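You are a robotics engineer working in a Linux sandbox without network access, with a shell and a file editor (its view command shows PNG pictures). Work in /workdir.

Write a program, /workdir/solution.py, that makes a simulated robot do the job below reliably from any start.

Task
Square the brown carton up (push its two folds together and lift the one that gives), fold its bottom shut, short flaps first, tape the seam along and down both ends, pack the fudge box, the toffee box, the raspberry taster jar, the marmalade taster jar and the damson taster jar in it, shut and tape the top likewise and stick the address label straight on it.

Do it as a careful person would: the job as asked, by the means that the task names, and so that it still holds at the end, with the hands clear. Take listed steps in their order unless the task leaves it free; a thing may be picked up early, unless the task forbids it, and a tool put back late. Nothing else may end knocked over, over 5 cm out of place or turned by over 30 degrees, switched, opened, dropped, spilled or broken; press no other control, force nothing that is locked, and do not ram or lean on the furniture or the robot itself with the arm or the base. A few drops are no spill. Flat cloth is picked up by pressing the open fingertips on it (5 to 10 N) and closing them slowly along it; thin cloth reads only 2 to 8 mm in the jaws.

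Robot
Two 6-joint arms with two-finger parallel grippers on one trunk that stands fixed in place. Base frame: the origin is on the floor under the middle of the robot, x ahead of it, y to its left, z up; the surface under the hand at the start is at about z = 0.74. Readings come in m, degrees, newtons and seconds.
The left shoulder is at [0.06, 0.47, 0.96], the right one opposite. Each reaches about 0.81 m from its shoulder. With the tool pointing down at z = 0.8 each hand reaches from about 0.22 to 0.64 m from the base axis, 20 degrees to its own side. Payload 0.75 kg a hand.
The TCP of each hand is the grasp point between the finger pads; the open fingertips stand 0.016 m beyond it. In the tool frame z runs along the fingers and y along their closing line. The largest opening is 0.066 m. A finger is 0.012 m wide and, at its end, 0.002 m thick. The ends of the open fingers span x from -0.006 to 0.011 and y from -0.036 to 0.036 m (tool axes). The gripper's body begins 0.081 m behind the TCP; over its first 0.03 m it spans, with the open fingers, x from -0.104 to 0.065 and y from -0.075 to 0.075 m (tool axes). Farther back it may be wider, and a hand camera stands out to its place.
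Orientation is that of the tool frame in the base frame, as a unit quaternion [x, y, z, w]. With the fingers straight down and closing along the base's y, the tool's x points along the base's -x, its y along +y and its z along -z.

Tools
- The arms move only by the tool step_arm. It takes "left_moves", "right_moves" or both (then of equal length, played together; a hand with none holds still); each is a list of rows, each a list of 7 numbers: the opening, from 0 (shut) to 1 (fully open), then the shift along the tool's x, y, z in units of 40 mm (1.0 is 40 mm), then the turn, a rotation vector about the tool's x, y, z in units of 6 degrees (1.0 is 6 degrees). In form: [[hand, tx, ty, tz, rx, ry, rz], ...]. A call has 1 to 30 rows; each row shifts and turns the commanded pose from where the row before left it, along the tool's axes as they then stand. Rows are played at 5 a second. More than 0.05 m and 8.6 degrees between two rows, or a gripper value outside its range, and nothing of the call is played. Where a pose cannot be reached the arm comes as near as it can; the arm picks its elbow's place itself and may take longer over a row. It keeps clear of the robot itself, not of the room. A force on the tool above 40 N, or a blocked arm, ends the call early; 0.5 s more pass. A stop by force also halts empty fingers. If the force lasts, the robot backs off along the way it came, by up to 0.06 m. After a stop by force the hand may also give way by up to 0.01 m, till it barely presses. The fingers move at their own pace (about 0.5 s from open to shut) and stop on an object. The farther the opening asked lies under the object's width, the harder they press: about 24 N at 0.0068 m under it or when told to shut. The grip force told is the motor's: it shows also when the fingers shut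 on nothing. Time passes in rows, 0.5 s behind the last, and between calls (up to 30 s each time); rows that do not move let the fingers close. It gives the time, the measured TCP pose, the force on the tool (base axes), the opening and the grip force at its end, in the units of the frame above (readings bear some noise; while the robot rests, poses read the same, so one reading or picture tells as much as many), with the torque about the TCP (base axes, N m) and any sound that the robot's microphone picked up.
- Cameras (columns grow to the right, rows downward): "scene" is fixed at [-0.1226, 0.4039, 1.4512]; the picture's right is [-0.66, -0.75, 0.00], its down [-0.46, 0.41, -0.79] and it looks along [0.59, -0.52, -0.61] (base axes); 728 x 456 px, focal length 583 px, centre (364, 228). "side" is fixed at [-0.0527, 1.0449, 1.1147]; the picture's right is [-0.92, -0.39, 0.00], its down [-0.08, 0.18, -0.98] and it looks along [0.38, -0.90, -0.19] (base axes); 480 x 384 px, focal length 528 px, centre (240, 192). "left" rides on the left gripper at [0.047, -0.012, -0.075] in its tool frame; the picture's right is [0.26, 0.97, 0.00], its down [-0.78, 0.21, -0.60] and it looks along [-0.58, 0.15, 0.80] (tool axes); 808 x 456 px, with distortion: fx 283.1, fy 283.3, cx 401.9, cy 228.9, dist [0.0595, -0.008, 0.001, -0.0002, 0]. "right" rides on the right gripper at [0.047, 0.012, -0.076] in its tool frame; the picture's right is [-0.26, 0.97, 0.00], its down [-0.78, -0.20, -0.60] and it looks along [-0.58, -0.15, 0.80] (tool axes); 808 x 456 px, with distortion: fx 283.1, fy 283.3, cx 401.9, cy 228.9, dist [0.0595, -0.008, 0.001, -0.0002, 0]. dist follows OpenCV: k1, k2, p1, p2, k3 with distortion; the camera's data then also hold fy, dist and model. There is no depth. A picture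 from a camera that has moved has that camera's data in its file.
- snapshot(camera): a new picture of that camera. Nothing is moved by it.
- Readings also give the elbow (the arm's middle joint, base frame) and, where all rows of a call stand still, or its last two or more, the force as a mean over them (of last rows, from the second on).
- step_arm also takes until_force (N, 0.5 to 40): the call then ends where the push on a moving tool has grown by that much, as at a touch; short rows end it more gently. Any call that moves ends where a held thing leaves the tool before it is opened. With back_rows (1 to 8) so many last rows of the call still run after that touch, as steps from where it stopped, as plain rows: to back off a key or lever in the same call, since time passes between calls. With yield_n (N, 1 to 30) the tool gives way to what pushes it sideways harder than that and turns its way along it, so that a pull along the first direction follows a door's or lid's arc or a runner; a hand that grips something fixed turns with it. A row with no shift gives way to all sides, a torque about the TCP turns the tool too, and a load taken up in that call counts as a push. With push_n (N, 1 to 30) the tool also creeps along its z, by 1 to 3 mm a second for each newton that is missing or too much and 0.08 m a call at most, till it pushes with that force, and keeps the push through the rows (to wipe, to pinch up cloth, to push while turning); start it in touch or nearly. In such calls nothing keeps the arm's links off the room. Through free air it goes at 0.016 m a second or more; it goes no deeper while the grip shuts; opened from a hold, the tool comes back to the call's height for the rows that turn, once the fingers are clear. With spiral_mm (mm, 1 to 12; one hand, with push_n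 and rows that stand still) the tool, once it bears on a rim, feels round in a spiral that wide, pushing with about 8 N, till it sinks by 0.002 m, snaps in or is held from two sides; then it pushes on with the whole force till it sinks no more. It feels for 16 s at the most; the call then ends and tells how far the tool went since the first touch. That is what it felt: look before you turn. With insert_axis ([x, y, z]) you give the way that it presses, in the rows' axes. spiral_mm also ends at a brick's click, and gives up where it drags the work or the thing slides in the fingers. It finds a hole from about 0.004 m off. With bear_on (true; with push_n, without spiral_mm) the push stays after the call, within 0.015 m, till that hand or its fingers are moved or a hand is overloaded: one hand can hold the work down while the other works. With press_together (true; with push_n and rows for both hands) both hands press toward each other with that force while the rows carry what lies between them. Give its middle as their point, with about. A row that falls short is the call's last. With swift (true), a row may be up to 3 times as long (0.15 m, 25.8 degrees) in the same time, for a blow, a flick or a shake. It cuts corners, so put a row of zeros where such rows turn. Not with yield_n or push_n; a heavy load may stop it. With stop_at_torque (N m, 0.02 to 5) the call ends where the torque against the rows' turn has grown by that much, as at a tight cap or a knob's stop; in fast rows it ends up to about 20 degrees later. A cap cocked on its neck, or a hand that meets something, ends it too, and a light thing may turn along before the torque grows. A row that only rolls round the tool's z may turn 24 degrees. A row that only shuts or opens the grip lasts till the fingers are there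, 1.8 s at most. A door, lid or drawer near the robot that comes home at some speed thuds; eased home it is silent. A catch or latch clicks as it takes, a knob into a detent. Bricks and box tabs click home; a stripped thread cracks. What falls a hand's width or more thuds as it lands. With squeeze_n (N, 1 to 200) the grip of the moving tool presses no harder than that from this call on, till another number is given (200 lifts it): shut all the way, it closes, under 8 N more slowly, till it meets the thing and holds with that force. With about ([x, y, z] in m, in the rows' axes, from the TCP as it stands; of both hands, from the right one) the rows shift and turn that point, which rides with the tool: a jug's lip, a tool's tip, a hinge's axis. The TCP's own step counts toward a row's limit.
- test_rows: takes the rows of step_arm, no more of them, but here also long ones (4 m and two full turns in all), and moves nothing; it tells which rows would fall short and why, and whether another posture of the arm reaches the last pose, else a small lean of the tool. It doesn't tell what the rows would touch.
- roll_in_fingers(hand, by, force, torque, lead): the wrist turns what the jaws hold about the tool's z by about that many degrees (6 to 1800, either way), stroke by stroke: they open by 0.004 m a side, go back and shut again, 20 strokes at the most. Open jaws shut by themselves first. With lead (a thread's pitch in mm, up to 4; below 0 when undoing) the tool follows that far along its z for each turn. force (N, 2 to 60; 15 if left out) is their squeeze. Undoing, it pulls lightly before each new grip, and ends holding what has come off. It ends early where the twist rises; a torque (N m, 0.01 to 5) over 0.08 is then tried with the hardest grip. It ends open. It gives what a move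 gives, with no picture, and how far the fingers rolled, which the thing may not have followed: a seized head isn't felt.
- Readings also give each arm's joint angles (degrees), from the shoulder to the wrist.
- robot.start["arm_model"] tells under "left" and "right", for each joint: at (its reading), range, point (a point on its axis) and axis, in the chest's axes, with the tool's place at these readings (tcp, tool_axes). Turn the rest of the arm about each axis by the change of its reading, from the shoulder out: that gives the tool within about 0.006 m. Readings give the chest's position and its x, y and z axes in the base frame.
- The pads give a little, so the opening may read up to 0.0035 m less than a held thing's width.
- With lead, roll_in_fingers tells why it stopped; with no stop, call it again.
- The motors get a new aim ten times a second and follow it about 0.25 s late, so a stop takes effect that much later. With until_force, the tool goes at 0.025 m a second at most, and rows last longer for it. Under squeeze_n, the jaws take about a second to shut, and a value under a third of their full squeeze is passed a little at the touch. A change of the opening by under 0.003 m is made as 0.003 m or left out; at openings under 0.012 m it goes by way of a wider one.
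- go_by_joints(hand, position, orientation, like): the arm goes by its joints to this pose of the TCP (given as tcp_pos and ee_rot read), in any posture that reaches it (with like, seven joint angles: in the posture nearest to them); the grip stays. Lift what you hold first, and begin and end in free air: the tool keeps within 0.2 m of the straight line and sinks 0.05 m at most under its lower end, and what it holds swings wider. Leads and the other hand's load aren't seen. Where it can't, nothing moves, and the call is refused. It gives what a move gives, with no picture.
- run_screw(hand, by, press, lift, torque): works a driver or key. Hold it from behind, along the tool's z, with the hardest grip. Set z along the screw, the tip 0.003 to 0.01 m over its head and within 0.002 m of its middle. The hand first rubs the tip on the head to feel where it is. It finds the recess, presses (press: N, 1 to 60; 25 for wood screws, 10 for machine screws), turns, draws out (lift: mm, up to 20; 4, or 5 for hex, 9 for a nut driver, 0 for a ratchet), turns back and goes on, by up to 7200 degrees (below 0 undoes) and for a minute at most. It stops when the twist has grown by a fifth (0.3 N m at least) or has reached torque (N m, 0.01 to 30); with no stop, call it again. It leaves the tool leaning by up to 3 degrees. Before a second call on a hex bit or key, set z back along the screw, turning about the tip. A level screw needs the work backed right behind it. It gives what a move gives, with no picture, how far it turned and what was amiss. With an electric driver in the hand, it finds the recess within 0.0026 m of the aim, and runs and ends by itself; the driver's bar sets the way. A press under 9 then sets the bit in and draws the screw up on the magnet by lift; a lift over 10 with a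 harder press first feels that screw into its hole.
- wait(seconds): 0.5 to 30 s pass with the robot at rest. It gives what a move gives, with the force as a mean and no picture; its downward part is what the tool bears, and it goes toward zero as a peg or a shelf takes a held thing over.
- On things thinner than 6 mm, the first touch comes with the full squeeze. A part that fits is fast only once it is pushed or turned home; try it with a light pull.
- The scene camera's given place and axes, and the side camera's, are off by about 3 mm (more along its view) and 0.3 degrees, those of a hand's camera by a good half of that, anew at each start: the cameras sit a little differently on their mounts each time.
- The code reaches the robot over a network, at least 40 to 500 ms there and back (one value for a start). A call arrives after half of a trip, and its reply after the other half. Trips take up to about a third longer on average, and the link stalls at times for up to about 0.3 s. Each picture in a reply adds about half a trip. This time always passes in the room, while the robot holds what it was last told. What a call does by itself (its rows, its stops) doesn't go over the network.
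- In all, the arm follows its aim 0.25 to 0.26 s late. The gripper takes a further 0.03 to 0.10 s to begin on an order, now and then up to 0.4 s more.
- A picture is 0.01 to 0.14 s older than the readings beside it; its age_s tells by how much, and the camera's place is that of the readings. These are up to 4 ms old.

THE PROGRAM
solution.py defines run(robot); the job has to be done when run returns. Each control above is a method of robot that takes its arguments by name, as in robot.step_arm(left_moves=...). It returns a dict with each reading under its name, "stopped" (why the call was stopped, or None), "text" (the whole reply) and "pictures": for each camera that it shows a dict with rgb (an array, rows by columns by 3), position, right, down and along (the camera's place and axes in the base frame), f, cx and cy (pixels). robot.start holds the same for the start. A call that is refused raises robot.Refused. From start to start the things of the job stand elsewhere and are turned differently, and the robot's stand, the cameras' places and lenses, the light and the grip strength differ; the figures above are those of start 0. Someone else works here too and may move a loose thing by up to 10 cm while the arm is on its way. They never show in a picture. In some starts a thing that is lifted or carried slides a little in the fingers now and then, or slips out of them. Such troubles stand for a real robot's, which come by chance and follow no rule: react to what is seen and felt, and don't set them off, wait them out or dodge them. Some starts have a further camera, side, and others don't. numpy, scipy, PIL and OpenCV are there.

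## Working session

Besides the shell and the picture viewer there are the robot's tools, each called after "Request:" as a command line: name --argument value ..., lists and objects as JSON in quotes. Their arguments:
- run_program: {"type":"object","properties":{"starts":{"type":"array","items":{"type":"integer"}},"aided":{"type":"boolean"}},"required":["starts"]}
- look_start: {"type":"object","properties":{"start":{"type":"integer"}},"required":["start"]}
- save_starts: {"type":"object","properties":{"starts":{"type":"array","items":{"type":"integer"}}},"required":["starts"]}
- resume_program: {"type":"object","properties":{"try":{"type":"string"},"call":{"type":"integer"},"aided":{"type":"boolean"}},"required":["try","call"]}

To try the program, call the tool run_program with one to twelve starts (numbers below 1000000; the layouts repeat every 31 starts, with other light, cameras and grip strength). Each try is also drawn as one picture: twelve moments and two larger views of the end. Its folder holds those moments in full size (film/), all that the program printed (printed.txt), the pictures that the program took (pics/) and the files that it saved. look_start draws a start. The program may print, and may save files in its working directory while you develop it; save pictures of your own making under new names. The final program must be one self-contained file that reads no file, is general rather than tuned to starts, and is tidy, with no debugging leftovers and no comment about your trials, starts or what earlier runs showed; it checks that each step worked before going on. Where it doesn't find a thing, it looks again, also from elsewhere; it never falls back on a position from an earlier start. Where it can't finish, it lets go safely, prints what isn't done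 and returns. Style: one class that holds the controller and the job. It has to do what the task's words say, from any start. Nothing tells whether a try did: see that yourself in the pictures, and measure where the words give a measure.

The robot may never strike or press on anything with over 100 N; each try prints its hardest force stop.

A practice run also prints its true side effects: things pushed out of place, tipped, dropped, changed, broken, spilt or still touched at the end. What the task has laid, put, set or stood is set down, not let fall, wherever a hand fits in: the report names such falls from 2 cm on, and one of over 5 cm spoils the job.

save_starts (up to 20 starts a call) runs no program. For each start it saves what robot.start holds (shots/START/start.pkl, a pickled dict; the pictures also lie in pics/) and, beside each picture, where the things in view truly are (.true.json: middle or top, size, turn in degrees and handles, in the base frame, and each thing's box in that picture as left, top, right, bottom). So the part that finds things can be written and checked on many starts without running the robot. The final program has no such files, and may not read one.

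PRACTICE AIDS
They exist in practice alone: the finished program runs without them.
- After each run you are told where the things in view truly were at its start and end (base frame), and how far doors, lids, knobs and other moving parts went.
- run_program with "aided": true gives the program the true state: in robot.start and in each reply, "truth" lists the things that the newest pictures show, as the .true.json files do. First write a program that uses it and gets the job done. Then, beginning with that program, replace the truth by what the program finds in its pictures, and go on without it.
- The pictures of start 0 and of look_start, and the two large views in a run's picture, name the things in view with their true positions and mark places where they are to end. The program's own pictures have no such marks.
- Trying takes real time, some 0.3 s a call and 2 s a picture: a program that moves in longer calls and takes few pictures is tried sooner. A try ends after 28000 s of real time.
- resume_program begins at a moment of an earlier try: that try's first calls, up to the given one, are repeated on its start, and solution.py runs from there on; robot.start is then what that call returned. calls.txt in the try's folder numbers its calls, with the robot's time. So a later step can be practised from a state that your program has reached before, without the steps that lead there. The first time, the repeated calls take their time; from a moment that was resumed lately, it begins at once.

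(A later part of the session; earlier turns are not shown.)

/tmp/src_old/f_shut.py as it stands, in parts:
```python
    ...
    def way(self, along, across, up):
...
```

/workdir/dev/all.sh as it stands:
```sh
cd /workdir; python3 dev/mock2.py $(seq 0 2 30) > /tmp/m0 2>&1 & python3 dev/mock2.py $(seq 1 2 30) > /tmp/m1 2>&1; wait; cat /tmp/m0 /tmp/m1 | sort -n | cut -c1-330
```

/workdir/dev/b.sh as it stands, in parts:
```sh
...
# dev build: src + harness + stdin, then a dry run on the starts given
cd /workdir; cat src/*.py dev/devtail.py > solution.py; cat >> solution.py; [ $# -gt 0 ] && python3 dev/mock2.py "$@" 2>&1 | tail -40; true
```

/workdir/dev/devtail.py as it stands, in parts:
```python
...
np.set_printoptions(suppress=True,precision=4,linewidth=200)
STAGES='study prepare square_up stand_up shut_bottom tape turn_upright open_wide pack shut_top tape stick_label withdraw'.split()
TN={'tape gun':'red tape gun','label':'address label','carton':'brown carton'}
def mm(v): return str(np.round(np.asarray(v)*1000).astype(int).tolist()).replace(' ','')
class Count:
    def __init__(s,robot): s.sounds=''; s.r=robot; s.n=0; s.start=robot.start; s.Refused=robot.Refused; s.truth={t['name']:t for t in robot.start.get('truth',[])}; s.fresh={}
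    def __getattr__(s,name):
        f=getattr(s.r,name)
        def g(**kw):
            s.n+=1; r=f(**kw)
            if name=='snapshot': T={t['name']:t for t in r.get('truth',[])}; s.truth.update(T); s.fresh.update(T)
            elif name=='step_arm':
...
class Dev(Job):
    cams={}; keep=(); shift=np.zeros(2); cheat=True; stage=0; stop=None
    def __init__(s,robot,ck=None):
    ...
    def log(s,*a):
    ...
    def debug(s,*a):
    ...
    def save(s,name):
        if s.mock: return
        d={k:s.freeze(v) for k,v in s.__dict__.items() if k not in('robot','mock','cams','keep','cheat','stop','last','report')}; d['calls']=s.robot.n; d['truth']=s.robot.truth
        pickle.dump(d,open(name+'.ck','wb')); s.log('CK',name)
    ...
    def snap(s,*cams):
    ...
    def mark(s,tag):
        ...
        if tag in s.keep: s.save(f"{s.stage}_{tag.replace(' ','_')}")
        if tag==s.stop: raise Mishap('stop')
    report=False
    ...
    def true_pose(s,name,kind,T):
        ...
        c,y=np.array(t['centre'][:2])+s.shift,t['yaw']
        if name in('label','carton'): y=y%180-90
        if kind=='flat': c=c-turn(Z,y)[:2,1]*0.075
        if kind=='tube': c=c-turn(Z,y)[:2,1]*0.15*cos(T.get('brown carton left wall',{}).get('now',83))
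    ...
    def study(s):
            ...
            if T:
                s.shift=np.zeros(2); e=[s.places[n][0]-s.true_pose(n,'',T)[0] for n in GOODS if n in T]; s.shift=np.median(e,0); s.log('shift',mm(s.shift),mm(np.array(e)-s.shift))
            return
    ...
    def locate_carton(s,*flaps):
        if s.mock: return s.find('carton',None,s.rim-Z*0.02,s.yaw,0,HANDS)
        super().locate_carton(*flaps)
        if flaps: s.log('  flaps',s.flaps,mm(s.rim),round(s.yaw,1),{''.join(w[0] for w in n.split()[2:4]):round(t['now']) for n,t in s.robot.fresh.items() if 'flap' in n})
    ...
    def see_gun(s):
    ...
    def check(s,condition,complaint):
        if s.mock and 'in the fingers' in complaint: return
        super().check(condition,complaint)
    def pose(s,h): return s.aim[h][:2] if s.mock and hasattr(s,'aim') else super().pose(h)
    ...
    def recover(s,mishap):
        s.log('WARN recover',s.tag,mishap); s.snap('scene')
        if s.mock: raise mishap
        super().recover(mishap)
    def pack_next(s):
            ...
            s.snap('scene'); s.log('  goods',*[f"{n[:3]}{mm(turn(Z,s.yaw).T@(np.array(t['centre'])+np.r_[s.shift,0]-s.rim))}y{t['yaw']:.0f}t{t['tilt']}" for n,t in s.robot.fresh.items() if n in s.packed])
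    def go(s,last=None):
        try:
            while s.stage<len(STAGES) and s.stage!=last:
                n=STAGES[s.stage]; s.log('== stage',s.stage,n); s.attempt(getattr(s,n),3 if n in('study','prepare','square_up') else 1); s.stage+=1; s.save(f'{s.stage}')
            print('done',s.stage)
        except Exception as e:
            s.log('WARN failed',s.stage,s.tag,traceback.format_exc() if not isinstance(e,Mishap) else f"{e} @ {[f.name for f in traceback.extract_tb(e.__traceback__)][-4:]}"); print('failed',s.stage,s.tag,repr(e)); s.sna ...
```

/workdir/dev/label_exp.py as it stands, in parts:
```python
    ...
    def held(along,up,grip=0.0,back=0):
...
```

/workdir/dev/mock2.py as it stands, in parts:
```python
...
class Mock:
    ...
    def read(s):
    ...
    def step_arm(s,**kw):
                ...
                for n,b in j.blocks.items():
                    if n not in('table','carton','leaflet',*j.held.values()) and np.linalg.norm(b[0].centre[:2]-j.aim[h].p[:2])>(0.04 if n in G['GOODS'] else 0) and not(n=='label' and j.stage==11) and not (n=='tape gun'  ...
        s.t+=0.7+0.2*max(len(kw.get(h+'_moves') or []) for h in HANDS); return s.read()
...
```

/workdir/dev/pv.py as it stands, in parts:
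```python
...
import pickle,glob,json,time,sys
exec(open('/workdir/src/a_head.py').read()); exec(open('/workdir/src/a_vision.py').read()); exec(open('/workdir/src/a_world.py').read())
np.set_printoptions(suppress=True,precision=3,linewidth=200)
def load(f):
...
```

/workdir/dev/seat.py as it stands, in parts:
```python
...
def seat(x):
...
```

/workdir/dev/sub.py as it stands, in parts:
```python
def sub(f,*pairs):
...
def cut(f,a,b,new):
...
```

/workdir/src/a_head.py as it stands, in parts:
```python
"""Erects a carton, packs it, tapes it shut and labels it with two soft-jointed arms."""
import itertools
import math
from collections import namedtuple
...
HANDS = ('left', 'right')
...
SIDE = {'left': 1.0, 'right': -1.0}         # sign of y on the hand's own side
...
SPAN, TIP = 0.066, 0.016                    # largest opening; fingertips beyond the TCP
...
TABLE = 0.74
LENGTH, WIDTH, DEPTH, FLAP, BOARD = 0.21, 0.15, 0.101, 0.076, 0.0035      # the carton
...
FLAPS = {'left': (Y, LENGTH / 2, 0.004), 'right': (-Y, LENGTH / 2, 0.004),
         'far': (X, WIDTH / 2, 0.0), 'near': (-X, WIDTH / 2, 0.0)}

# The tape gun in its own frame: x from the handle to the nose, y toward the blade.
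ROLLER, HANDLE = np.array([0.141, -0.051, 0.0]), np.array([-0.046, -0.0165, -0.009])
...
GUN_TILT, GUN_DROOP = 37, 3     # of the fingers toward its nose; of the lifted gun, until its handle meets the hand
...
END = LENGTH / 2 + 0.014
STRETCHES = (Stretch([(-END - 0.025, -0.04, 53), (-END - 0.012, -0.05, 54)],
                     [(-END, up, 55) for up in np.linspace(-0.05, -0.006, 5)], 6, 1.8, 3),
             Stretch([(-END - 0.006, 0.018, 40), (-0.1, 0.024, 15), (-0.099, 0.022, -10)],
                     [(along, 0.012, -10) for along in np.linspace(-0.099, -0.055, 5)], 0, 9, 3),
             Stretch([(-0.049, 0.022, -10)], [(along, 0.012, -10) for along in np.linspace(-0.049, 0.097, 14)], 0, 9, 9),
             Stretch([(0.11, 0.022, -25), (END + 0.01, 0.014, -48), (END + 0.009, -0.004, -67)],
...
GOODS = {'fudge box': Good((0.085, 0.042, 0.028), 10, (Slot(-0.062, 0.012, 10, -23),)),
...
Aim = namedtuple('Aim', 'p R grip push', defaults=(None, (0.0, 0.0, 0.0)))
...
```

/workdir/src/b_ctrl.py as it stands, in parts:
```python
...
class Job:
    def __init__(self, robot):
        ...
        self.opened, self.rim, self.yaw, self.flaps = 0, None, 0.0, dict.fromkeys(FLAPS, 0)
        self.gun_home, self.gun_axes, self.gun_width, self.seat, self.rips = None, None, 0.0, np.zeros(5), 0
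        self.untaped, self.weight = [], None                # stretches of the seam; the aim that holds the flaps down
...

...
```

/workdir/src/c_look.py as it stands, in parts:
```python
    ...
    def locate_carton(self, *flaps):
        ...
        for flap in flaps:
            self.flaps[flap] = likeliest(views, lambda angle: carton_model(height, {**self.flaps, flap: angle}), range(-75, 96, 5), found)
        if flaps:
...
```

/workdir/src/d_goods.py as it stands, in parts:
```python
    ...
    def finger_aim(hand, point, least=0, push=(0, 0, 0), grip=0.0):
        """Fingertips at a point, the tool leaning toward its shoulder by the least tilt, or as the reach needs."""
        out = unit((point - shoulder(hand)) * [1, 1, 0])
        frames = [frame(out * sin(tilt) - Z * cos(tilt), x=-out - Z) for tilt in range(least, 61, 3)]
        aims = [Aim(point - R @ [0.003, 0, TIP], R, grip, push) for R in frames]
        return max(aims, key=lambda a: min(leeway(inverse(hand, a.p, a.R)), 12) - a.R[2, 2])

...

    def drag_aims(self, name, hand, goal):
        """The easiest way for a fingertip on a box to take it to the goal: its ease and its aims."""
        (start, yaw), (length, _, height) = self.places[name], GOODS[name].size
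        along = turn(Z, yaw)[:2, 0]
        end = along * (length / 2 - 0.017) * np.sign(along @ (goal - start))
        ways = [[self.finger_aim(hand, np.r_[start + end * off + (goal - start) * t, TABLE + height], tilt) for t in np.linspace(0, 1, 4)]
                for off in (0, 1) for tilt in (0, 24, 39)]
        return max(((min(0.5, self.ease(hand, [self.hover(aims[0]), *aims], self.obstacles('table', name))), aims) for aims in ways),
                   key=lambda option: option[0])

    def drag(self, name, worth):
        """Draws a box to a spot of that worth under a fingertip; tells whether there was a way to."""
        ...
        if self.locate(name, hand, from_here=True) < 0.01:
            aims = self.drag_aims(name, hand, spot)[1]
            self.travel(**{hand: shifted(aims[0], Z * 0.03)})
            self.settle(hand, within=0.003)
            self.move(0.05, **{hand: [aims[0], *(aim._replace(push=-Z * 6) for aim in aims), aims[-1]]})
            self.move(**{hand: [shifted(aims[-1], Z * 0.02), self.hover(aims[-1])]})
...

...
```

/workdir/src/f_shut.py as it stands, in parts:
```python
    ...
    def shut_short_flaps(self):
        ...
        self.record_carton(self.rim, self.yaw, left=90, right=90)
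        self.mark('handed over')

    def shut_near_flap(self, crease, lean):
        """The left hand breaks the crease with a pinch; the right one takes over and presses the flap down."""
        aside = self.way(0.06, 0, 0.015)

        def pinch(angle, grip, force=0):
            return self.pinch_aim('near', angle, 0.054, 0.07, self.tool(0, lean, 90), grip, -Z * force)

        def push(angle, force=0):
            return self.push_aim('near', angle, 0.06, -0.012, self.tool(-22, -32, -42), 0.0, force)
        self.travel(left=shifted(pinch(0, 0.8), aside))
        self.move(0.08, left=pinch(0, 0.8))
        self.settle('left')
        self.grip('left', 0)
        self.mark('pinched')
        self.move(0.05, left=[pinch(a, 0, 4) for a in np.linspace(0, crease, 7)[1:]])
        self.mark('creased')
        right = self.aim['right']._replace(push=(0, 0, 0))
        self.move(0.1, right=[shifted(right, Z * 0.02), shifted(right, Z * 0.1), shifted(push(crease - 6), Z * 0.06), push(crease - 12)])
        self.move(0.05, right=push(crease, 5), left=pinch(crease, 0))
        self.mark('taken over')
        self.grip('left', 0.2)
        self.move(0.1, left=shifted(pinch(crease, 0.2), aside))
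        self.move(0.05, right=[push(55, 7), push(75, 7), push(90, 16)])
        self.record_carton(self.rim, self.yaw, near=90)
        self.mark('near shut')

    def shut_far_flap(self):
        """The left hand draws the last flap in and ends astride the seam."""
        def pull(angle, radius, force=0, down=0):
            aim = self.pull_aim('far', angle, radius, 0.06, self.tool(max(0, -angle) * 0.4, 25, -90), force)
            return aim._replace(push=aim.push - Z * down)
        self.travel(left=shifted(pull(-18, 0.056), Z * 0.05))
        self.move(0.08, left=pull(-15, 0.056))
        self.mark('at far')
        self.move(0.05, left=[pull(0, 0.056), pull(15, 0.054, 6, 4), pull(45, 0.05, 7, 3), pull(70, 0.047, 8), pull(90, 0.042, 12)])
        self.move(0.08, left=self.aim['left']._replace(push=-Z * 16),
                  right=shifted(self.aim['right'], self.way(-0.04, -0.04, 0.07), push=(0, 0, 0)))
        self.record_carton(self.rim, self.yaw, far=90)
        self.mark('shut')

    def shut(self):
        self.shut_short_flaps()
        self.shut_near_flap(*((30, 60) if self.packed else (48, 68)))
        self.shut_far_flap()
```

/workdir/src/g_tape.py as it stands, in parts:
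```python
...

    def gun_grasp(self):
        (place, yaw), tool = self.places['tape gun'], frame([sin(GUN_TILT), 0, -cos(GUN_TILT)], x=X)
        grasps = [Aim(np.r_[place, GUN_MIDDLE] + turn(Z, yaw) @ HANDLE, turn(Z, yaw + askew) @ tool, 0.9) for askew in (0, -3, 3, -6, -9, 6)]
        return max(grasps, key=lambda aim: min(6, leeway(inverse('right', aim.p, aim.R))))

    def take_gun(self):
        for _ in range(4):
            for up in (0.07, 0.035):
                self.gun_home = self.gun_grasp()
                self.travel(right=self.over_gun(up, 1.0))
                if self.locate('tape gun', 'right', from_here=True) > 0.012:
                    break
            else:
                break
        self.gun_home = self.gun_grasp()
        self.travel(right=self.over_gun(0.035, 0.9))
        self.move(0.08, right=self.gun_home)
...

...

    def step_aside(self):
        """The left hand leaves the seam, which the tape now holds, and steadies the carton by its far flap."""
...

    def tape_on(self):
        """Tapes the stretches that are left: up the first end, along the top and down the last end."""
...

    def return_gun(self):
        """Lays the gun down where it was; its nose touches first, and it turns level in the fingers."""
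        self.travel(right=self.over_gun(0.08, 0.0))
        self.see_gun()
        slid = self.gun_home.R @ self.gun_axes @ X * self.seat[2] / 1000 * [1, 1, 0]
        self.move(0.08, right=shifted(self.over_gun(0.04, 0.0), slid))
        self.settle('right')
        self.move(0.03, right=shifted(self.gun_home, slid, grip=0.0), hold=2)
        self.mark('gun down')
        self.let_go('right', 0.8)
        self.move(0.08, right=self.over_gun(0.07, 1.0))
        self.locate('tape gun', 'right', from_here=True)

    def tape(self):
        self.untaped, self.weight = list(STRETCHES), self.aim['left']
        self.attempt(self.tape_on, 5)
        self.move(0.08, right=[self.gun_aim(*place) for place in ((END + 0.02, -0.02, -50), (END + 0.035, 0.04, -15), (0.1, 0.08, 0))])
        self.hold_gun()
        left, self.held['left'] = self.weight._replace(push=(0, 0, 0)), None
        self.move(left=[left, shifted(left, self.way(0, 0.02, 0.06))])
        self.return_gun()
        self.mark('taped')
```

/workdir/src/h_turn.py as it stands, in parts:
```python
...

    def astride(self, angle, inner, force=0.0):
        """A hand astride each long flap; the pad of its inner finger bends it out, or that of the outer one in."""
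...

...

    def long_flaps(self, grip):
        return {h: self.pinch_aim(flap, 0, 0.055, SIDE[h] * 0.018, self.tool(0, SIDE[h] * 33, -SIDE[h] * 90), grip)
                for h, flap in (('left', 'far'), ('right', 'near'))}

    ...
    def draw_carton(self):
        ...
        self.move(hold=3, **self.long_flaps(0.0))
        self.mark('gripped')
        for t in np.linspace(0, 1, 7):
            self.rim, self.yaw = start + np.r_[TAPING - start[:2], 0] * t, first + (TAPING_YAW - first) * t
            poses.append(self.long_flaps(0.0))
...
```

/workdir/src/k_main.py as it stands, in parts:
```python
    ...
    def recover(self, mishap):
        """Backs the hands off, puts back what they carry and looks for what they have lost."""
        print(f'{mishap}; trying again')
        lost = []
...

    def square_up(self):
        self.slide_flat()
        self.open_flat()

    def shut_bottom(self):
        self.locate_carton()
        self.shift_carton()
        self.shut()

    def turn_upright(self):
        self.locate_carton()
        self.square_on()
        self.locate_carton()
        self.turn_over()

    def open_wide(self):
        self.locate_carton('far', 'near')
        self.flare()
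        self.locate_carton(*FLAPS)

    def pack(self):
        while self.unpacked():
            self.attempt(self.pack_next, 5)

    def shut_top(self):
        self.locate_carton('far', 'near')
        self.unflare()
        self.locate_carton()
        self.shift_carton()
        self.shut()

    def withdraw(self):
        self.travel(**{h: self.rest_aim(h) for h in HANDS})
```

```bash
cd /workdir && cat src/i_pack.py src/j_label.py; grep -E "^[0-9]+ [0-9]+s (clamped|aloft|rolled|down|upright|square on|astride|half|out|flared|outside|in|unflared) " runs/068_start0/log.txt | cut -d' ' -f3- | cut -c1-140; grep "  flaps" runs/068_start0/log.txt | cut -c1-170
```

```text
    # ---------------------------------------------------------------- packing

    def pack_next(self):
        """The boxes go in first. The hand enters midway between the short flaps and leans to bring a box to the end."""
        due = [name for name in self.unpacked() if GOODS[name] is not JAR] or self.unpacked()
        if all(map(self.hard_to_pack, due)):
            self.arrange(lambda name: name in due and all(map(self.hard_to_pack, due)))
        self.locate_carton()
        grasps = {name: self.packing_grasp(name, *self.places[name]) for name in due}
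        name = max(due, key=lambda name: grasps[name].ease)
        hand, (along, across, tilt, lean), (_, width, height) = grasps[name].hand, self.slot(name), GOODS[name].size
        self.pick(name, hand, tilt)
        middle = self.upright_aim(self.on_carton(0 if lean else along, across, -0.035), self.yaw, tilt, 0.0)
        R = turn(self.way(0, 1, 0), lean) @ middle.R
        tips = self.on_carton(along, across, FLOOR + (height - HOLD) * cos(lean) + width / 2 * abs(sin(lean)))
        self.put(hand, Aim(tips - R @ [0.003, 0, TIP], R, 0.0), [self.above(hand, middle, up) for up in (0.14, 0.09, 0.04, 0)])
        self.packed.append(name)
        del self.blocks[name]
        self.mark('packed')

    # ---------------------------------------------------------------- the label

    @staticmethod
    def label_aim(bend, yaw, grip, swing, side):
        """The left hand on the label's near third, which it turns up; `bend` is where that third ends."""
        along = turn(Z, yaw) @ frame([cos(30), 0, -sin(30)], x=Y)
        R = along @ turn(Y, swing) @ np.diag([side, side, 1])
        return Aim(bend - along[:, 2] * 0.018 - R @ [0.003, 0, TIP], R, grip)

    def peel_aims(self, swing, side):
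        """Before the label, at it, and drawing it off."""
        place, yaw = self.places['label']
        along = turn(Z, yaw) @ X
        at = self.label_aim(np.r_[place, FEEDER - 0.003] - along * LABEL[0] / 6, yaw, 0.55, swing, side)
        return [shifted(at, Z * 0.05 - along * 0.045), shifted(at, Z * 0.004 - along * 0.03), at,
                *(shifted(at, Z * up - along * back, grip=0.0) for back, up in ((0.02, 0.02), (0.05, 0.06), (0.07, 0.11)))]

    def lay_aims(self, swing, side):
        """The hanging label comes down on the far flap, then sinks flat about its far edge; last, the hand draws back."""
        free, slopes = LABEL[0] * 2 / 3, np.linspace(47, 0, 5)
        bends = [self.on_carton(free * cos(slope) - LABEL[0] / 2, 0.036, 0.003 + free * sin(slope)) for slope in slopes]
        aims = [self.label_aim(bend, self.yaw - 90, 0.0, swing, side) for bend in (bends[0] + Z * 0.04, *bends)]
        return [*aims, shifted(aims[-1], aims[-1].R[:, 2] * [-0.055, -0.055, -0.03], grip=0.25)]

    def label_ease(self, swing, side):
        ease = min(self.ease('left', self.peel_aims(swing, side), self.obstacles('label')),
                   self.ease('left', self.lay_aims(swing, side), self.obstacles('carton')), 0.7)
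        return ease - abs(swing) / 250 + side / 20

    def make_room(self):
        """Pushes the carton away from the label as far as the left hand needs to take that."""
        rim, options = self.rim, []
        for way in (0, 0.03, 0.05, 0.07):
            self.record_carton(rim - self.way(0, way, 0), self.yaw)
            options += [(self.label_ease(*swing) - way * 3, way) for swing in SWINGS]
        self.record_carton(rim, self.yaw)
        way, touch = max(options)[1], self.push_aim('far', 0, -0.03, 0, self.tool(25, 20, 0), 1.0)
        if way:
            self.travel(left=shifted(touch, self.way(0, 0.02, 0.06)))
            self.move(0.06, hold=1, left=[shifted(touch, self.way(0, 0.015, 0)), touch, shifted(touch, -self.way(0, way, 0), push=-self.way(0, 4, 0))])
            self.move(left=[shifted(touch, self.way(0, 0.02 - way, up)) for up in (0, 0.06)])
            self.record_carton(rim - self.way(0, way, 0), self.yaw)
            self.locate_carton()
            self.debug('DBG nudged', way)

    def press_label(self, along, force=0.0, up=0.0):
        R = self.tool(0, -15, 90)
        return Aim(self.on_carton(along, 0.036, 0.002 + up) - R @ [0.003, 0, TIP], R, 0.7, -Z * force)

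    def stick_label(self):
        self.locate('label', 'left')
        self.locate_carton()
        self.make_room()
        swing, side = max(SWINGS, key=lambda swing: self.label_ease(*swing))
        self.debug('swing', swing, side, round(self.label_ease(swing, side), 2))
        above, before, at, *peel = self.peel_aims(swing, side)
        self.travel(left=above)
        self.move(0.08, left=before)
        self.settle('left')
        self.move(0.05, left=at)
        self.settle('left')
        self.mark('at label')
        self.grip('left', 0)
        self.held['left'] = 'address label'
        self.load['left'] = shell((-0.04, 0.04), (-0.03, 0.03), (TIP, 0.11), 0.04)
        self.move(0.04, left=peel)
        self.mark('peeled')
        above, *laying, back = self.lay_aims(swing, side)
        self.travel(left=above)
        self.settle('left')
        self.move(0.04, left=laying)
        self.settle('left')
        self.load['left'] = np.empty((0, 3))
        self.mark('laid')
        self.travel(right=self.press_label(-0.038, up=0.04))
        for along in (-0.038, -0.005):
            self.move(0.05, hold=2, right=[self.press_label(along, up=0.015), self.press_label(along), self.press_label(along, 8)])
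            if along < -0.01:
                self.move(0.05, right=[self.press_label(along), self.press_label(along, up=0.015)])
        self.let_go('left', 0.25)
        self.move(0.03, left=back)
        self.travel(left=self.rest_aim('left'))
        self.move(0.05, hold=2, right=[self.press_label(*stop) for stop in ((-0.005,), (-0.005, 0, 0.012), (0.04, 0, 0.012), (0.04,), (0.04, 8))])
        self.move(0.08, right=[self.press_label(0.04), self.press_label(0.04, up=0.06)])
        self.mark('labelled')
square on l[362,153,877] b[1,-1,2] r[363,-154,878] b[0,2,1] | bb=90 fb=90 lb=90 w=88 rb=90 w=88 c[265,0,866] y-87 t90 
clamped l[338,108,849] b[-1,2,-3] r[353,-109,848] b[-6,0,-2] | bb=90 fb=90 lb=90 w=88 rb=90 w=88 c[266,-2,867] y-86 t90 
aloft l[369,107,903] b[1,2,-1] r[374,-109,902] b[-4,1,0] | fb=90 lb=90 w=88 rb=90 w=88 c[292,0,921] y-88 t90 
rolled l[374,111,907] b[-4,-2,1] r[366,-105,907] b[4,-4,1] | bb=90 lb=90 w=88 rb=90 w=88 c[447,6,890] y-91 t90 
down l[373,109,816] b[-3,0,-2] r[368,-108,813] b[2,-1,1] | bb=90 fb=90 lb=90 w=88 rb=90 w=88 c[449,5,799] y-90 t91 
upright l[360,142,831] b[10,3,3] r[373,-148,832] b[-3,3,2] | ft=1 lb=90 w=88 rb=90 w=88 c[447,6,792] y-87 t90 
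astride l[452,10,906] b[-2,0,-1] w40.0 r[296,-14,904] b[0,0,1] w40.0 | bb=90 ft=1 w=88 w=88 c[447,6,792] y-87 t90 
half l[508,16,891] b[1,7,-4] w40.3 r[240,-28,889] b[-3,1,-2] w40.7 | bb=90 bt=-42 fb=90 ft=-42 w=88 c[448,2,792] y-87 t90 
out l[523,20,847] b[3,4,3] w40.3 r[220,-30,846] b[0,2,4] w40.0 | bb=90 bt=-92 fb=90 ft=-92 c[448,2,792] y-87 t90 
flared l[502,22,942] b[-1,0,2] w40.0 r[247,-26,942] b[-2,0,2] w40.0 | bb=90 bt=-48 ft=-48 w=88 w=88 c[448,4,792] y-87 t90 
outside l[502,7,872] b[2,-1,5] w40.0 r[254,-17,875] b[0,0,3] w40.0 | bb=90 bt=-48 fb=90 ft=-49 w=88 c[456,1,792] y-89 t90 
in l[404,12,890] b[8,0,11] w40.3 r[346,-19,896] b[-1,-3,5] w40.3 | bt=33 fb=90 ft=28 w=88 w=88 c[444,12,792] y-80 t90 
unflared l[457,15,893] b[-1,-2,7] w40.0 r[302,-23,895] b[1,1,5] w40.0 | bb=90 bt=6 ft=4 w=88 w=88 c[444,12,792] y-80 t90 
379 623s   flaps {'left': 0, 'right': 0, 'far': 0, 'near': 0} [373,-2,843] 3.9 {'lt': 0, 'rt': 0, 'bt': 1, 'ft': 1, 'rb': 90}
398 656s   flaps {'left': 0, 'right': 0, 'far': -25, 'near': -50} [372,-4,843] 2.6 {'lt': 0, 'rt': 0, 'bt': -48, 'ft': -48, 'lb': 90}
632 961s   flaps {'left': 0, 'right': 0, 'far': -50, 'near': -50} [379,-5,843] 1.5 {'rt': 0, 'lt': 0, 'bt': -48, 'ft': -48, 'rb': 90}
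```

```bash
cd /workdir && export OMP_NUM_THREADS=1 OPENBLAS_NUM_THREADS=1; python3 - <<'E'
exec(open('dev/sub.py').read())
# ---- drag
sub('src/d_goods.py','for tilt in range(least, 61, 3)]','for tilt in range(least, 43, 3)]',
'''        """Fingertips at a point, the tool leaning toward its shoulder by the least tilt, or as the reach needs."""''',
'''        """Fingertips at a point, the tool leaning toward its shoulder by the least tilt, or as the reach needs.

        Leant any further, the pads would not touch."""''',
'aims = [Aim(point - R @ [0.003, 0, TIP], R, grip, push) for R in frames]','aims = [Aim(point - R @ [0.008, 0, TIP], R, grip, push) for R in frames]')
cut('src/d_goods.py','    def drag_aims(self','        return max(((min(0.5','''    def drag_aims(self, name, hand, goal):
        """The easiest way for a fingertip on a box to take it to the goal: its ease and its aims.

        It presses near the trailing side, or the box would tip."""
        (start, yaw), (length, width, height) = self.places[name], GOODS[name].size
        axes = turn(Z, yaw)[:2, :2]
        along, across = unit(goal - start) @ axes
        touches = [start + axes @ [end * np.sign(along) * (length / 2 - 0.017), across * (0.008 - width / 2)] for end in (0, 1)]
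        ways = [[self.finger_aim(hand, np.r_[touch + (goal - start) * t, TABLE + height], tilt) for t in np.linspace(0, 1, 4)]
                for touch in touches for tilt in (0, 24, 39)]
''')
sub('src/d_goods.py','''            aims = self.drag_aims(name, hand, spot)[1]
''','''            aims, pull = self.drag_aims(name, hand, spot)[1], np.r_[unit(spot - place) * 3.5, -5]
''','''[aims[0], *(aim._replace(push=-Z * 6) for aim in aims), aims[-1]]}''','''[aims[0], aims[0]._replace(push=-Z * 5), *(aim._replace(push=pull) for aim in aims), aims[-1]]}''')
# ---- closing
cut('src/f_shut.py','    def shut_near_flap','    def shut_far_flap','''    def shut_near_flap(self, crease, lean):
        """The left hand breaks the crease with a pinch; the right one takes over and presses the flap down.

        It bears down all the while, or the carton would tip away."""
        aside = self.way(0.06, 0, 0.015)

        def pinch(angle, grip, force=0):
            return self.pinch_aim('near', angle, 0.054, 0.073, self.tool(0, lean, 90), grip, -Z * force)

        def push(angle, force=0, down=0):
            aim = self.push_aim('near', angle, 0.06, -0.025, self.tool(np.interp(angle, [30, 90], [-42, -22]), -20, -80), 0.0, force)
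            return aim._replace(push=aim.push - Z * down)
        self.travel(left=shifted(pinch(0, 0.8), aside))
        self.move(0.08, left=pinch(0, 0.8))
        self.settle('left')
        self.grip('left', 0)
        self.mark('pinched')
        self.check(self.width('left') > 0.0012, 'the flap is not in the fingers')
        self.move(0.05, left=[pinch(a, 0, 4) for a in np.linspace(0, crease, 7)[1:]])
        self.mark('creased')
        right = self.aim['right']._replace(push=(0, 0, 0))
        self.move(0.1, right=[shifted(right, Z * 0.02), shifted(right, Z * 0.1), shifted(push(crease - 6), Z * 0.05), push(crease - 14)])
        self.move(0.05, hold=1, right=[push(crease - 2), push(crease, 4, 4)], left=[self.aim['left'], pinch(crease, 0)])
        self.mark('taken over')
        self.grip('left', 0.2)
        self.move(0.1, left=shifted(pinch(crease, 0.2), aside))
        self.move(0.05, hold=1, right=[push(crease + 10, 5, 4), push(75, 6, 4), push(90, 16)])
        self.record_carton(self.rim, self.yaw, near=90)
        self.mark('near shut')
        self.check_shut('right')

    def check_shut(self, hand):
        """A fingertip that has pressed a flap shut rests on it at the height of the rim."""
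        behind = self.behind(hand)
        self.check(abs(behind[2] - 0.002) < 0.008 and np.linalg.norm(behind) < 0.015, 'a flap has not come down')

''')
cut('src/f_shut.py',"        self.mark('shut')",None,'''        self.mark('shut')
        self.check_shut('left')

    def shut(self):
        self.raise_flaps()
        self.shift_carton()
        self.shut_short_flaps()
        self.shut_near_flap(*((40, 60) if self.packed else (54, 70)))
        self.shut_far_flap()
''')
sub('src/f_shut.py',"        self.mark('handed over')\n","        self.mark('handed over')\n        self.check(0 < self.behind('right')[2] + 0.006 < 0.022, 'the short flaps have not come down')\n")
# ---- long flaps
cut('src/h_turn.py','    def astride(self','    def long_flaps(self','''    def astride(self, angles, inner, force=0.0):
        """A hand astride each long flap; the pad of its inner finger bends it out, or that of the outer one in."""
        aims = {}
        for h, flap, angle in zip(HANDS, LONG, angles):
            R, out = self.tool(0, SIDE[h] * 33, -SIDE[h] * 90), turn(Z, self.yaw) @ FLAPS[flap][0]
            on_edge = angle > 0 if inner else angle < 0
            point, normal = self.on_flap(flap, angle, FLAP if on_edge else 0.06, SIDE[h] * 0.018)
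            point = point - normal * BOARD * inner + R[:, 2] * (FLAP - 0.06) * on_edge
            side = np.sign(R[:, 1] @ out) * (-1 if inner else 1)
            aims[h] = Aim(point - R @ [0.003, side * 0.6 * SPAN / 2, TIP], R, 0.6, normal * force * (1 if inner else -1))
        return aims

    def long_angles(self):
        return np.array([self.flaps[flap] for flap in LONG])

    def bend_flaps(self, goal, rest):
        """Bends both long flaps out (below zero) or in to the goal, from which they spring back to the rest."""
        now, out, sense = self.long_angles(), goal < 0, np.sign(goal)
        before = self.astride(now - sense * 13, out) if out else self.astride(now, out)
        before = {h: shifted(a, (a.p - self.rim) * [0.1, 0.1, 0] * (not out)) for h, a in before.items()}
        self.travel(**{h: shifted(aim, Z * 0.05) for h, aim in before.items()})
        self.move(0.08, **before)
        self.settle(*HANDS, within=0.003)
        self.mark('astride')
        steps = np.linspace(now, (goal, goal), 7)
        self.sweep(0.05, [self.astride(now, out), *[self.astride(angles, out, 4.5) for angles in steps[1:]]], hold=3)
        self.mark('bent flaps')
        self.sweep(0.08, [self.astride([goal - sense * 12] * 2, out), self.astride([rest - sense * 13] * 2, out)])
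        self.move(**{h: shifted(self.aim[h], Z * 0.05) for h in HANDS})
        self.record_carton(self.rim, self.yaw, **dict.fromkeys(LONG, rest))
        self.locate_carton(*LONG)

    def flare(self):
        """Folds both long flaps out of the hands' way."""
        self.locate_carton(*LONG)
        if self.long_angles().max() > -35:
            self.bend_flaps(-85, FLARED['far'])
        self.check(self.long_angles().max() <= -35, 'the flaps do not stay open')

    def raise_flaps(self):
        """Brings both long flaps upright."""
        if self.long_angles().max() > 15:
            self.bend_flaps(-24, 0)
        if self.long_angles().min() < -15:
            self.bend_flaps(22, 0)
        self.check(np.abs(self.long_angles()).max() <= 15, 'the flaps do not stand upright')

''')
sub('src/h_turn.py',"for h, flap in (('left', 'far'), ('right', 'near'))}","for h, flap in zip(HANDS, LONG)}",
"        self.mark('gripped')\n","        self.mark('gripped')\n        self.check(min(map(self.width, HANDS)) > 0.0012, 'a flap is not in the fingers')\n")
sub('src/a_head.py',"         'far': (X, WIDTH / 2, 0.0), 'near': (-X, WIDTH / 2, 0.0)}\n","         'far': (X, WIDTH / 2, 0.0), 'near': (-X, WIDTH / 2, 0.0)}\nLONG = ('far', 'near')\n")
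# ---- gun
cut('src/g_tape.py','    def gun_grasp(self):',"        grasps = [",'''    @staticmethod
    def gun_grasp(place, yaw):
        tool = frame([sin(GUN_TILT), 0, -cos(GUN_TILT)], x=X)
''')
cut('src/g_tape.py','    def take_gun(self):',"        self.travel(right=self.over_gun(0.035, 0.9))",'''    def take_gun(self):
        for _ in range(4):
            for up in (0.07, 0.035):
                self.gun_home = self.gun_grasp(*self.places['tape gun'])
                self.travel(right=self.over_gun(up, 1.0))
                if self.locate('tape gun', 'right', from_here=True) > 0.012:
                    break
            else:
                break
        self.gun_home, self.gun_place = self.gun_grasp(*self.places['tape gun']), self.gun_place or self.places['tape gun']
''')
cut('src/g_tape.py','    def step_aside(self):','    def tape_on(self)','''    def beside_seam(self, force=0.0):
        return self.push_aim('far', 90, 0.02, 0.03, self.tool(32, 10, 0), 0.0, force)

    def step_aside(self):
        """The left hand leaves the seam, which the tape now holds, and steadies the carton by its far flap."""
        left, beside = self.weight._replace(push=(0, 0, 0)), self.beside_seam()
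        self.move(left=[left, shifted(left, self.way(0.03, 0, 0.04)), shifted(left, self.way(0.03, 0.08, 0.04)), shifted(beside, Z * 0.04), beside])
        self.hold_flaps(self.beside_seam(10))

''')
cut('src/g_tape.py','    def return_gun(self):',None,'''    def return_gun(self):
        """Lays the gun down where it was; its nose touches first, and it turns level in the fingers."""
        if not self.held['right']:
            self.take_gun()
        self.gun_home = self.gun_grasp(*self.gun_place)
        self.travel(right=self.over_gun(0.08, 0.0))
        self.see_gun()
        slid = self.gun_home.R @ self.gun_axes @ X * self.seat[2] / 1000 * [1, 1, 0]
        self.move(0.08, right=shifted(self.over_gun(0.04, 0.0), slid))
        self.settle('right')
        self.move(0.03, right=shifted(self.gun_home, slid, grip=0.0), hold=2)
        self.mark('gun down')
        self.let_go('right', 0.8)
        self.record('tape gun', *self.gun_place)
        self.move(0.08, right=self.over_gun(0.07, 1.0))
        self.check(self.locate('tape gun', 'right', from_here=True) < 0.03, 'the tape gun is not in its place')

    def tape(self):
        try:
            self.attempt(self.tape_on, 4)
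            self.move(0.08, right=[self.gun_aim(*place) for place in ((END + 0.02, -0.02, -50), (END + 0.035, 0.04, -15), (0.1, 0.08, 0))])
            self.hold_gun()
        finally:
            self.held['left'] = None
        left = self.weight._replace(push=(0, 0, 0))
        self.move(left=[left, shifted(left, self.way(0, 0.02, 0.06))])

    def seal(self):
        """Folds the upper flaps shut, unless tape holds them already, and tapes what is left of the seam."""
        if self.held['right']:
            self.return_gun()
        self.locate_carton(*LONG)
        if self.long_angles().min() < 80:
            self.shut()
            self.untaped, self.weight = list(STRETCHES), self.aim['left']
            self.mark('seal')
        elif self.untaped:
            self.travel(left=shifted(self.beside_seam(), Z * 0.04))
            self.weight = self.beside_seam(10)
        if self.untaped:
            self.tape()
        self.attempt(self.return_gun)
        self.locate_carton(*LONG)
        self.mark('taped')
        self.check(self.long_angles().min() >= 80, 'the tape does not hold the flaps')
''')
sub('src/b_ctrl.py',"self.gun_home, self.gun_axes, self.gun_width, self.seat, self.rips = None, None, 0.0, np.zeros(5), 0","self.turning, self.squaring, self.workplace, self.spread = None, None, None, None\n        self.gun_place, self.gun_home = None, None          # where the gun belongs; the aim for taking or laying it\n        self.gun_axes, self.gun_width, self.seat, self.rips = None, 0.0, np.zeros(5), 0")
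sub('src/c_look.py',"range(-75, 96, 5), found)","range(-75, 91, 5), found)")
# ---- label
sub('src/j_label.py','''        self.mark('labelled')
''','''        self.mark('labelled')
        self.check_label()

    def check_label(self):
        self.locate_carton()
        middle = self.on_carton(0, 0.036, 0.002)
        found, _ = self.find('address label', label_model(middle[2]), middle, self.yaw - 90, 25, HANDS, from_here=True)
        self.debug('DBG label', np.round(turn(Z, self.yaw)[:2, :2].T @ (found.place - middle[:2]) * 1000), round(found.yaw - self.yaw + 90, 1))
        if abs(found.yaw - self.yaw + 90) > 8 or np.linalg.norm(found.place - middle[:2]) > 0.03:
            print('The label is on, but it does not sit straight.')
''')
# ---- main
cut('src/k_main.py','    def square_up(self):',None,'''    def square_up(self):
        self.slide_flat()
        self.open_flat()

    def turn_upright(self):
        self.locate_carton()
        if abs(self.yaw) > 8 or abs(self.rim[1] - self.turning[1]) > 0.02:
            self.square_on()
            self.locate_carton()
            self.check(abs(self.yaw) < 8, 'the carton does not face the hands')
        self.turn_over()

    def pack(self):
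        while self.unpacked():
            self.attempt(self.pack_next, 5)

    def withdraw(self):
        self.travel(**{h: self.rest_aim(h) for h in HANDS})

    def give_up(self, mishap):
        """Sets down what the hands hold and takes them clear, as far as they will go."""
        self.held['left'] = None if self.held['left'] == 'flaps' else self.held['left']
        for step in (lambda: self.recover(mishap), lambda: self.held['right'] and self.return_gun(), self.withdraw):
            with contextlib.suppress(Mishap, self.robot.Refused):
                step()

    def steps(self):
        return [('finding the things', self.study), ('making room', self.prepare), ('squaring the carton up', self.square_up),
                ('standing it on end', self.stand_up), ('shutting and taping its bottom', self.seal),
                ('turning it upright', self.turn_upright), ('opening its top', self.flare), ('packing', self.pack),
                ('shutting and taping its top', self.seal), ('sticking the label on', self.stick_label),
                ('taking the hands clear', self.withdraw)]

    def work(self):
        steps = self.steps()
        for number, (_, step) in enumerate(steps):
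            try:
                self.attempt(step)
            except (Mishap, self.robot.Refused) as mishap:
                self.give_up(mishap)
                print('Not done:', ', '.join(task for task, _ in steps[number:]) + '.')
                return
        print('The carton is packed, taped and labelled.')


def run(robot):
    Job(robot).work()
''')
sub('src/k_main.py',"print(f'{mishap}; trying again')","print(f'Mishap: {mishap}.')")
sub('src/a_head.py','import itertools\n','import contextlib\nimport itertools\n')
# ---- harness
sub('dev/devtail.py',"STAGES='study prepare square_up stand_up shut_bottom tape turn_upright open_wide pack shut_top tape stick_label withdraw'.split()\n","",
"TN={'tape gun':'red tape gun','label':'address label','carton':'brown carton'}","TN={'tape gun':'red tape gun','label':'address label','carton':'brown carton'}\ndef rigid(t,X_):\n    if X_ is None: return t\n    a,d=X_; R=turn(Z,a); t=dict(t)\n    for k in('centre','top'):\n        if k in t: t[k]=(R@t[k]+d).tolist()\n    if t.get('handles'): t['handles']=[(R@h+d).tolist() for h in t['handles']]\n    if 'yaw' in t: t['yaw']=t['yaw']+a\n    return t",
"T={t['name']:t for t in r.get('truth',[])}","T={t['name']:rigid(t,s.job.frame) for t in r.get('truth',[])}",
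"cheat=True; stage=0; stop=None","cheat=False; stage=0; stop=None; frame=None",
"s.shift=np.zeros(2); e=[s.places[n][0]-s.true_pose(n,'',T)[0] for n in GOODS if n in T]; s.shift=np.median(e,0); s.log('shift',mm(s.shift),mm(np.array(e)-s.shift))",
"N=[n for n in (*GOODS,'label','tape gun') if s.true_pose(n,'',T)]; A=np.array([s.true_pose(n,'',T)[0] for n in N]); B=np.array([s.places[n][0] for n in N])\n                r=least_squares(lambda x:(A@turn(Z,x[0])[:2,:2].T+x[1:]-B).ravel(),np.zeros(3),loss='soft_l1',f_scale=0.002); s.frame=(r.x[0],np.r_[r.x[1:],0]); s.log('frame',round(r.x[0],1),mm(r.x[1:]),mm(r.fun)); s.robot.truth={n:rigid(t,s.frame) for n,t in T.items()}",
"if s.mock: return s.find('carton',None,s.rim-Z*0.02,s.yaw,0,HANDS)\n        super().locate_carton","if s.mock: return s.find('carton',None,s.rim-Z*0.02,s.yaw,0,HANDS)\n        super().locate_carton",
"if s.mock and 'in the fingers' in complaint: return","if s.mock and 'in the fingers' in complaint: return\n        if not condition and not s.mock: s.log('  check:',complaint,*[mm(s.behind(h))+f'w{s.width(h)*1000:.0f}' for h in HANDS])",
"if name in('label','carton'): y=y%180-90","if name in('label','carton'): y=y%180-90\n        if name=='address label': y=y-90")
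cut('dev/devtail.py','    def go(s,last=None):',None,'''    def go(s,last=None):
        try:
            S=s.steps()
            while s.stage<len(S) and s.stage!=last:
                f=S[s.stage][1]; s.log('== stage',s.stage,f.__name__); s.attempt(f,s.tries); s.stage+=1; s.save(f'{s.stage}')
            print('done',s.stage)
        except (Exception,Stop) as e:
            s.log('WARN failed',s.stage,s.tag,traceback.format_exc() if not isinstance(e,(Mishap,Stop)) else f"{e} @ {[f.name for f in traceback.extract_tb(e.__traceback__)][-4:]}"); print('failed',s.stage,s.tag,repr(e)); s.snap('scene','left','right')
    tries=3; budget=7
class Stop(BaseException): pass
''')
sub('dev/devtail.py',"if tag==s.stop: raise Mishap('stop')","if tag==s.stop: raise Stop('stop')",
"        if s.mock: raise mishap\n","        if s.mock: raise Stop(mishap)\n        s.budget-=1\n        if s.budget<0: raise Stop('too many mishaps')\n",
"'cheat','stop','last','report')","'cheat','stop','last','report','budget','tries')")
sub('dev/mock2.py',"j.stage==11","j.stage==9","j.stage in(5,10)","j.stage in(4,8)")
E
sh dev/b.sh 0 < /tmp/full.py | cut -c1-400; time sh dev/all.sh
```

```text
0 done 11 938 s swing 0 1 0.75 DBG label [0. 0.] 0.0 carries 3
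0 done 11 938 s swing 0 1 0.75 DBG label [0. 0.] 0.0 carries 3
1 done 11 990 s dragged fud 2 [62,-7] [55,-14] swing 0 1 0.75 DBG label [0. 0.] 0.0 carries 5
2 done 11 960 s swing -50 -1 0.2 DBG label [0. 0.] 0.0 carries 4
3 done 11 989 s dragged fud 2 [63,-8] [55,-16] swing 20 1 0.67 DBG label [0. 0.] 0.0 carries 5
4 done 11 945 s swing 0 1 0.75 DBG label [0. 0.] 0.0 carries 3
5 done 11 960 s swing 0 1 0.67 DBG label [0. 0.] 0.0 carries 4
6 done 11 972 s DBG nudged 0.03 swing 10 1 0.71 DBG label [0. 0.] 0.0 carries 4
7 done 11 961 s swing 0 1 0.62 DBG label [0. 0.] 0.0 carries 4
8 done 11 978 s dragged fud 4 [68,-13] [59,-20] dragged tof 4 [67,-25] [61,-32] swing 20 1 0.67 DBG label [0. 0.] 0.0 carries 3
9 done 11 1010 s swing 0 1 0.75 DBG label [0. 0.] 0.0 carries 5
10 done 11 983 s dragged fud 2 [61,-12] [55,-12] swing 0 1 0.75 DBG label [0. 0.] 0.0 carries 4
11 done 11 1013 s DBG nudged 0.03 swing -40 -1 0.49 DBG label [0. 0.] 0.0 carries 5
12 done 11 996 s dragged tof 4 [63,-12] [57,-18] dragged fud 3 [60,8] [59,6] swing 0 1 0.75 DBG label [0. 0.] 0.0 carries 4
13 done 11 1017 s dragged fud 3 [61,7] [57,8] swing 0 1 0.75 DBG label [0. 0.] 0.0 carries 5
14 done 11 980 s dragged fud 4 [69,-17] [59,-20] dragged tof 4 [59,-28] [59,-30] swing 0 1 0.53 DBG label [0. 0.] 0.0 carries 4
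15 done 11 975 s dragged fud 3 [54,12] [53,16] swing 0 1 0.75 DBG label [0. 0.] 0.0 carries 4
16 done 11 1003 s swing 0 1 0.75 DBG label [0. 0.] 0.0 carries 5
17 done 11 1007 s swing 0 1 0.75 DBG label [0. 0.] 0.0 carries 5
18 done 11 969 s dragged fud 4 [63,-7] [57,-16] swing -30 -1 0.51 DBG label [0. 0.] 0.0 carries 3
19 done 11 1050 s dragged fud 1 [62,-6] [61,-8] dragged fud 2 [61,-8] [57,-10] swing 0 1 0.75 DBG label [0. 0.] 0.0 carries 7 1/set/r/fudge -1
20 done 11 967 s dragged fud 4 [64,9] [55,16] swing 0 1 0.75 DBG label [0. 0.] 0.0 carries 3
21 done 11 1006 s dragged fud 3 [62,-6] [57,2] swing 0 1 0.75 DBG label [0. 0.] 0.0 carries 5
22 done 11 937 s swing 0 1 0.75 DBG label [0. 0.] 0.0 carries 3
23 done 11 929 s dragged fud 4 [62,-7] [57,-20] swing 0 1 0.61 DBG label [0. 0.] 0.0 carries 2
24 done 11 998 s dragged tof 4 [62,-21] [57,-20] dragged fud 1 [60,4] [55,-2] dragged fud 2 [55,-2] [55,-8] swing 0 1 0.75 DBG label [0. 0.] 0.0 carries 4
25 done 11 996 s dragged fud 4 [65,-12] [57,-20] swing -40 -1 0.49 DBG label [0. 0.] 0.0 carries 5
26 done 11 967 s swing 0 1 0.75 DBG label [0. 0.] 0.0 carries 4
27 done 11 968 s DBG nudged 0.03 swing -50 -1 0.03 DBG label [0. 0.] 0.0 carries 3
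28 done 11 1004 s dragged fud 3 [62,-5] [55,0] swing 0 1 0.75 DBG label [0. 0.] 0.0 carries 5
29 done 11 986 s swing 0 1 0.71 DBG label [0. 0.] 0.0 carries 5
30 done 11 980 s dragged fud 2 [59,-6] [55,-12] swing 0 1 0.75 DBG label [0. 0.] 0.0 carries 4
real	2m55.567s
user	5m46.437s
sys	0m0.375s
```

```bash
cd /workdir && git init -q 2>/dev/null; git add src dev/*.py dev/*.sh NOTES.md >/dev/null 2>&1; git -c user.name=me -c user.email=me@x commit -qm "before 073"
```

```text
bash: git: command not found
```

Request:
run_program --starts '[55,37,8,27,2,19,14,11]' --aided true

```text
start 55: the simulator could not run this start; take another

start 37: the simulator could not run this start; take another

start 8: the simulator could not run this start; take another

start 27: the simulator could not run this start; take another

start 2: the simulator could not run this start; take another

start 19: the simulator could not run this start; take another

start 14: the simulator could not run this start; take another

start 11: the simulator could not run this start; take another
```

```bash
cd /workdir; ls runs | tail -12; for d in runs/073*; do echo $d $(ls $d 2>/dev/null | wc -l) $(tail -1 $d/log.txt 2>/dev/null | cut -c1-100); done; df -h /workdir /tmp | tail -2; du -sh runs; free -m | head -2
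```

```text
071_start20
071_start24
071_start6
072_start24
073_start11
073_start14
073_start19
073_start2
073_start27
073_start37
073_start55
073_start8
runs/073_start11 6 37 42s calibrated [ 1. 0.2 -0.6 -3. -0.2 -0.6] [-0.4 -0.1 0.1 0.9 -1.1 1.9]
runs/073_start14 6 37 36s calibrated [-0.8 -0.3 -0.3 3.2 -0.3 -0.1] [-0.9 -0.2 -0.1 1.8 0.4 -0.4]
runs/073_start19 6 37 31s calibrated [ 0.1 -0.1 0.3 -0.5 0.5 3. ] [-0.1 0.2 -0.1 0.7 0.3 -1.2]
runs/073_start2 6 37 42s calibrated [-0.3 -0.1 0.6 1.1 0.2 -1.5] [-0.1 -0. 0.5 0.1 0.9 0.9]
runs/073_start27 6 37 34s calibrated [-0.1 -0. -0.7 -0.3 0.5 2.4] [-0.7 -0.3 -0.5 2.4 -0.1 4.3]
runs/073_start37 6 37 41s calibrated [-0.7 -0.4 0.2 0.1 -0. -0.7] [ 1.5 0. -0.3 -2.6 -2.6 5.1]
runs/073_start55 6 37 46s calibrated [-1.6 0.2 -0.1 4. 1.2 0.4] [-0.7 0.2 0.2 2.4 -0.1 0.9]
runs/073_start8 6 37 36s calibrated [-0.8 -0.3 0.2 3. -0.2 -1.9] [-0.6 -0.1 0.4 1. 0. 1. ]
/dev/vda        252G  5.2G   76G   7% /
/dev/vda        252G  5.2G   76G   7% /
3.6G	runs
               total        used        free      shared  buff/cache   available
Mem:            3984         346        3462          13         400        3638
```

```bash
cd /workdir && export OMP_NUM_THREADS=1 OPENBLAS_NUM_THREADS=1; dmesg 2>/dev/null | tail -5; ls -la --time-style=full-iso runs/073_start8 runs/073_start2 | awk '{print $5,$7,$9}'; cat runs/073_start8/printed.txt 2>/dev/null | tail -5; cat > /tmp/mem.py <<'E'
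import sys,resource; sys.argv=['x']
exec(open('/workdir/dev/pv.py').read())
def rss(): return resource.getrusage(resource.RUSAGE_SELF).ru_maxrss//1024
print('base',rss()); V,T=load('/workdir/runs/073_start8/survey.views'); print('loaded',rss())
t=time.process_time(); match_features(V); print('match',rss(),round(time.process_time()-t,1))
for name,model in MODELS.items():
    t=time.process_time(); F=fit(V,model,(0.47,0,0),(0.25,0.55,TURNS[name]),0.022 if name=='carton' else 0.016); print(name,F.place,round(F.yaw,1),np.round(F[2:],2),rss(),round(time.process_time()-t,1))
E
python3 /tmp/mem.py
```

```text
  
  
4096 16:37:39.500036526 .
4096 16:36:16.808033504 ..
4096 16:37:09.120035416 .link
3763126 16:36:17.691111059 first.pkl
104 16:37:39.576036529 log.txt
4096 16:37:09.116189704 pics
0 16:36:17.063803257 printed.txt
118523 16:36:16.321499971 solution.py
27869517 16:37:39.560036528 survey.views
  
  
  
4096 16:36:50.356034730 .
4096 16:36:16.808033504 ..
4096 16:36:44.953634434 .link
3763126 16:35:57.228536239 first.pkl
104 16:36:50.416034732 log.txt
4096 16:36:44.952663495 pics
0 16:35:56.517756061 printed.txt
118523 16:35:55.839788582 solution.py
27868980 16:36:50.412034732 survey.views
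base 113
loaded 140
match 234 4.9
fudge box [ 0.673 -0.129] -109.5 [ 0.39  0.71 10.72] 601 5.6
toffee box [ 0.667 -0.253] -72.3 [ 0.4   0.61 10.69] 602 5.5
raspberry taster jar [0.348 0.056] 0.0 [0.46 0.93 7.79] 625 2.9
marmalade taster jar [0.504 0.059] 0.0 [ 0.42  0.81 13.2 ] 625 2.8
damson taster jar [0.479 0.143] 0.0 [ 0.5   0.91 11.58] 625 2.9
tape gun [ 0.497 -0.434] 0.9 [0.33 0.9  6.03] 626 10.7
label [0.648 0.1  ] -39.0 [ 0.53  0.99 12.02] 626 5.9
carton [ 0.494 -0.178] 1.9 [0.29 1.   7.95] 681 13.4
```

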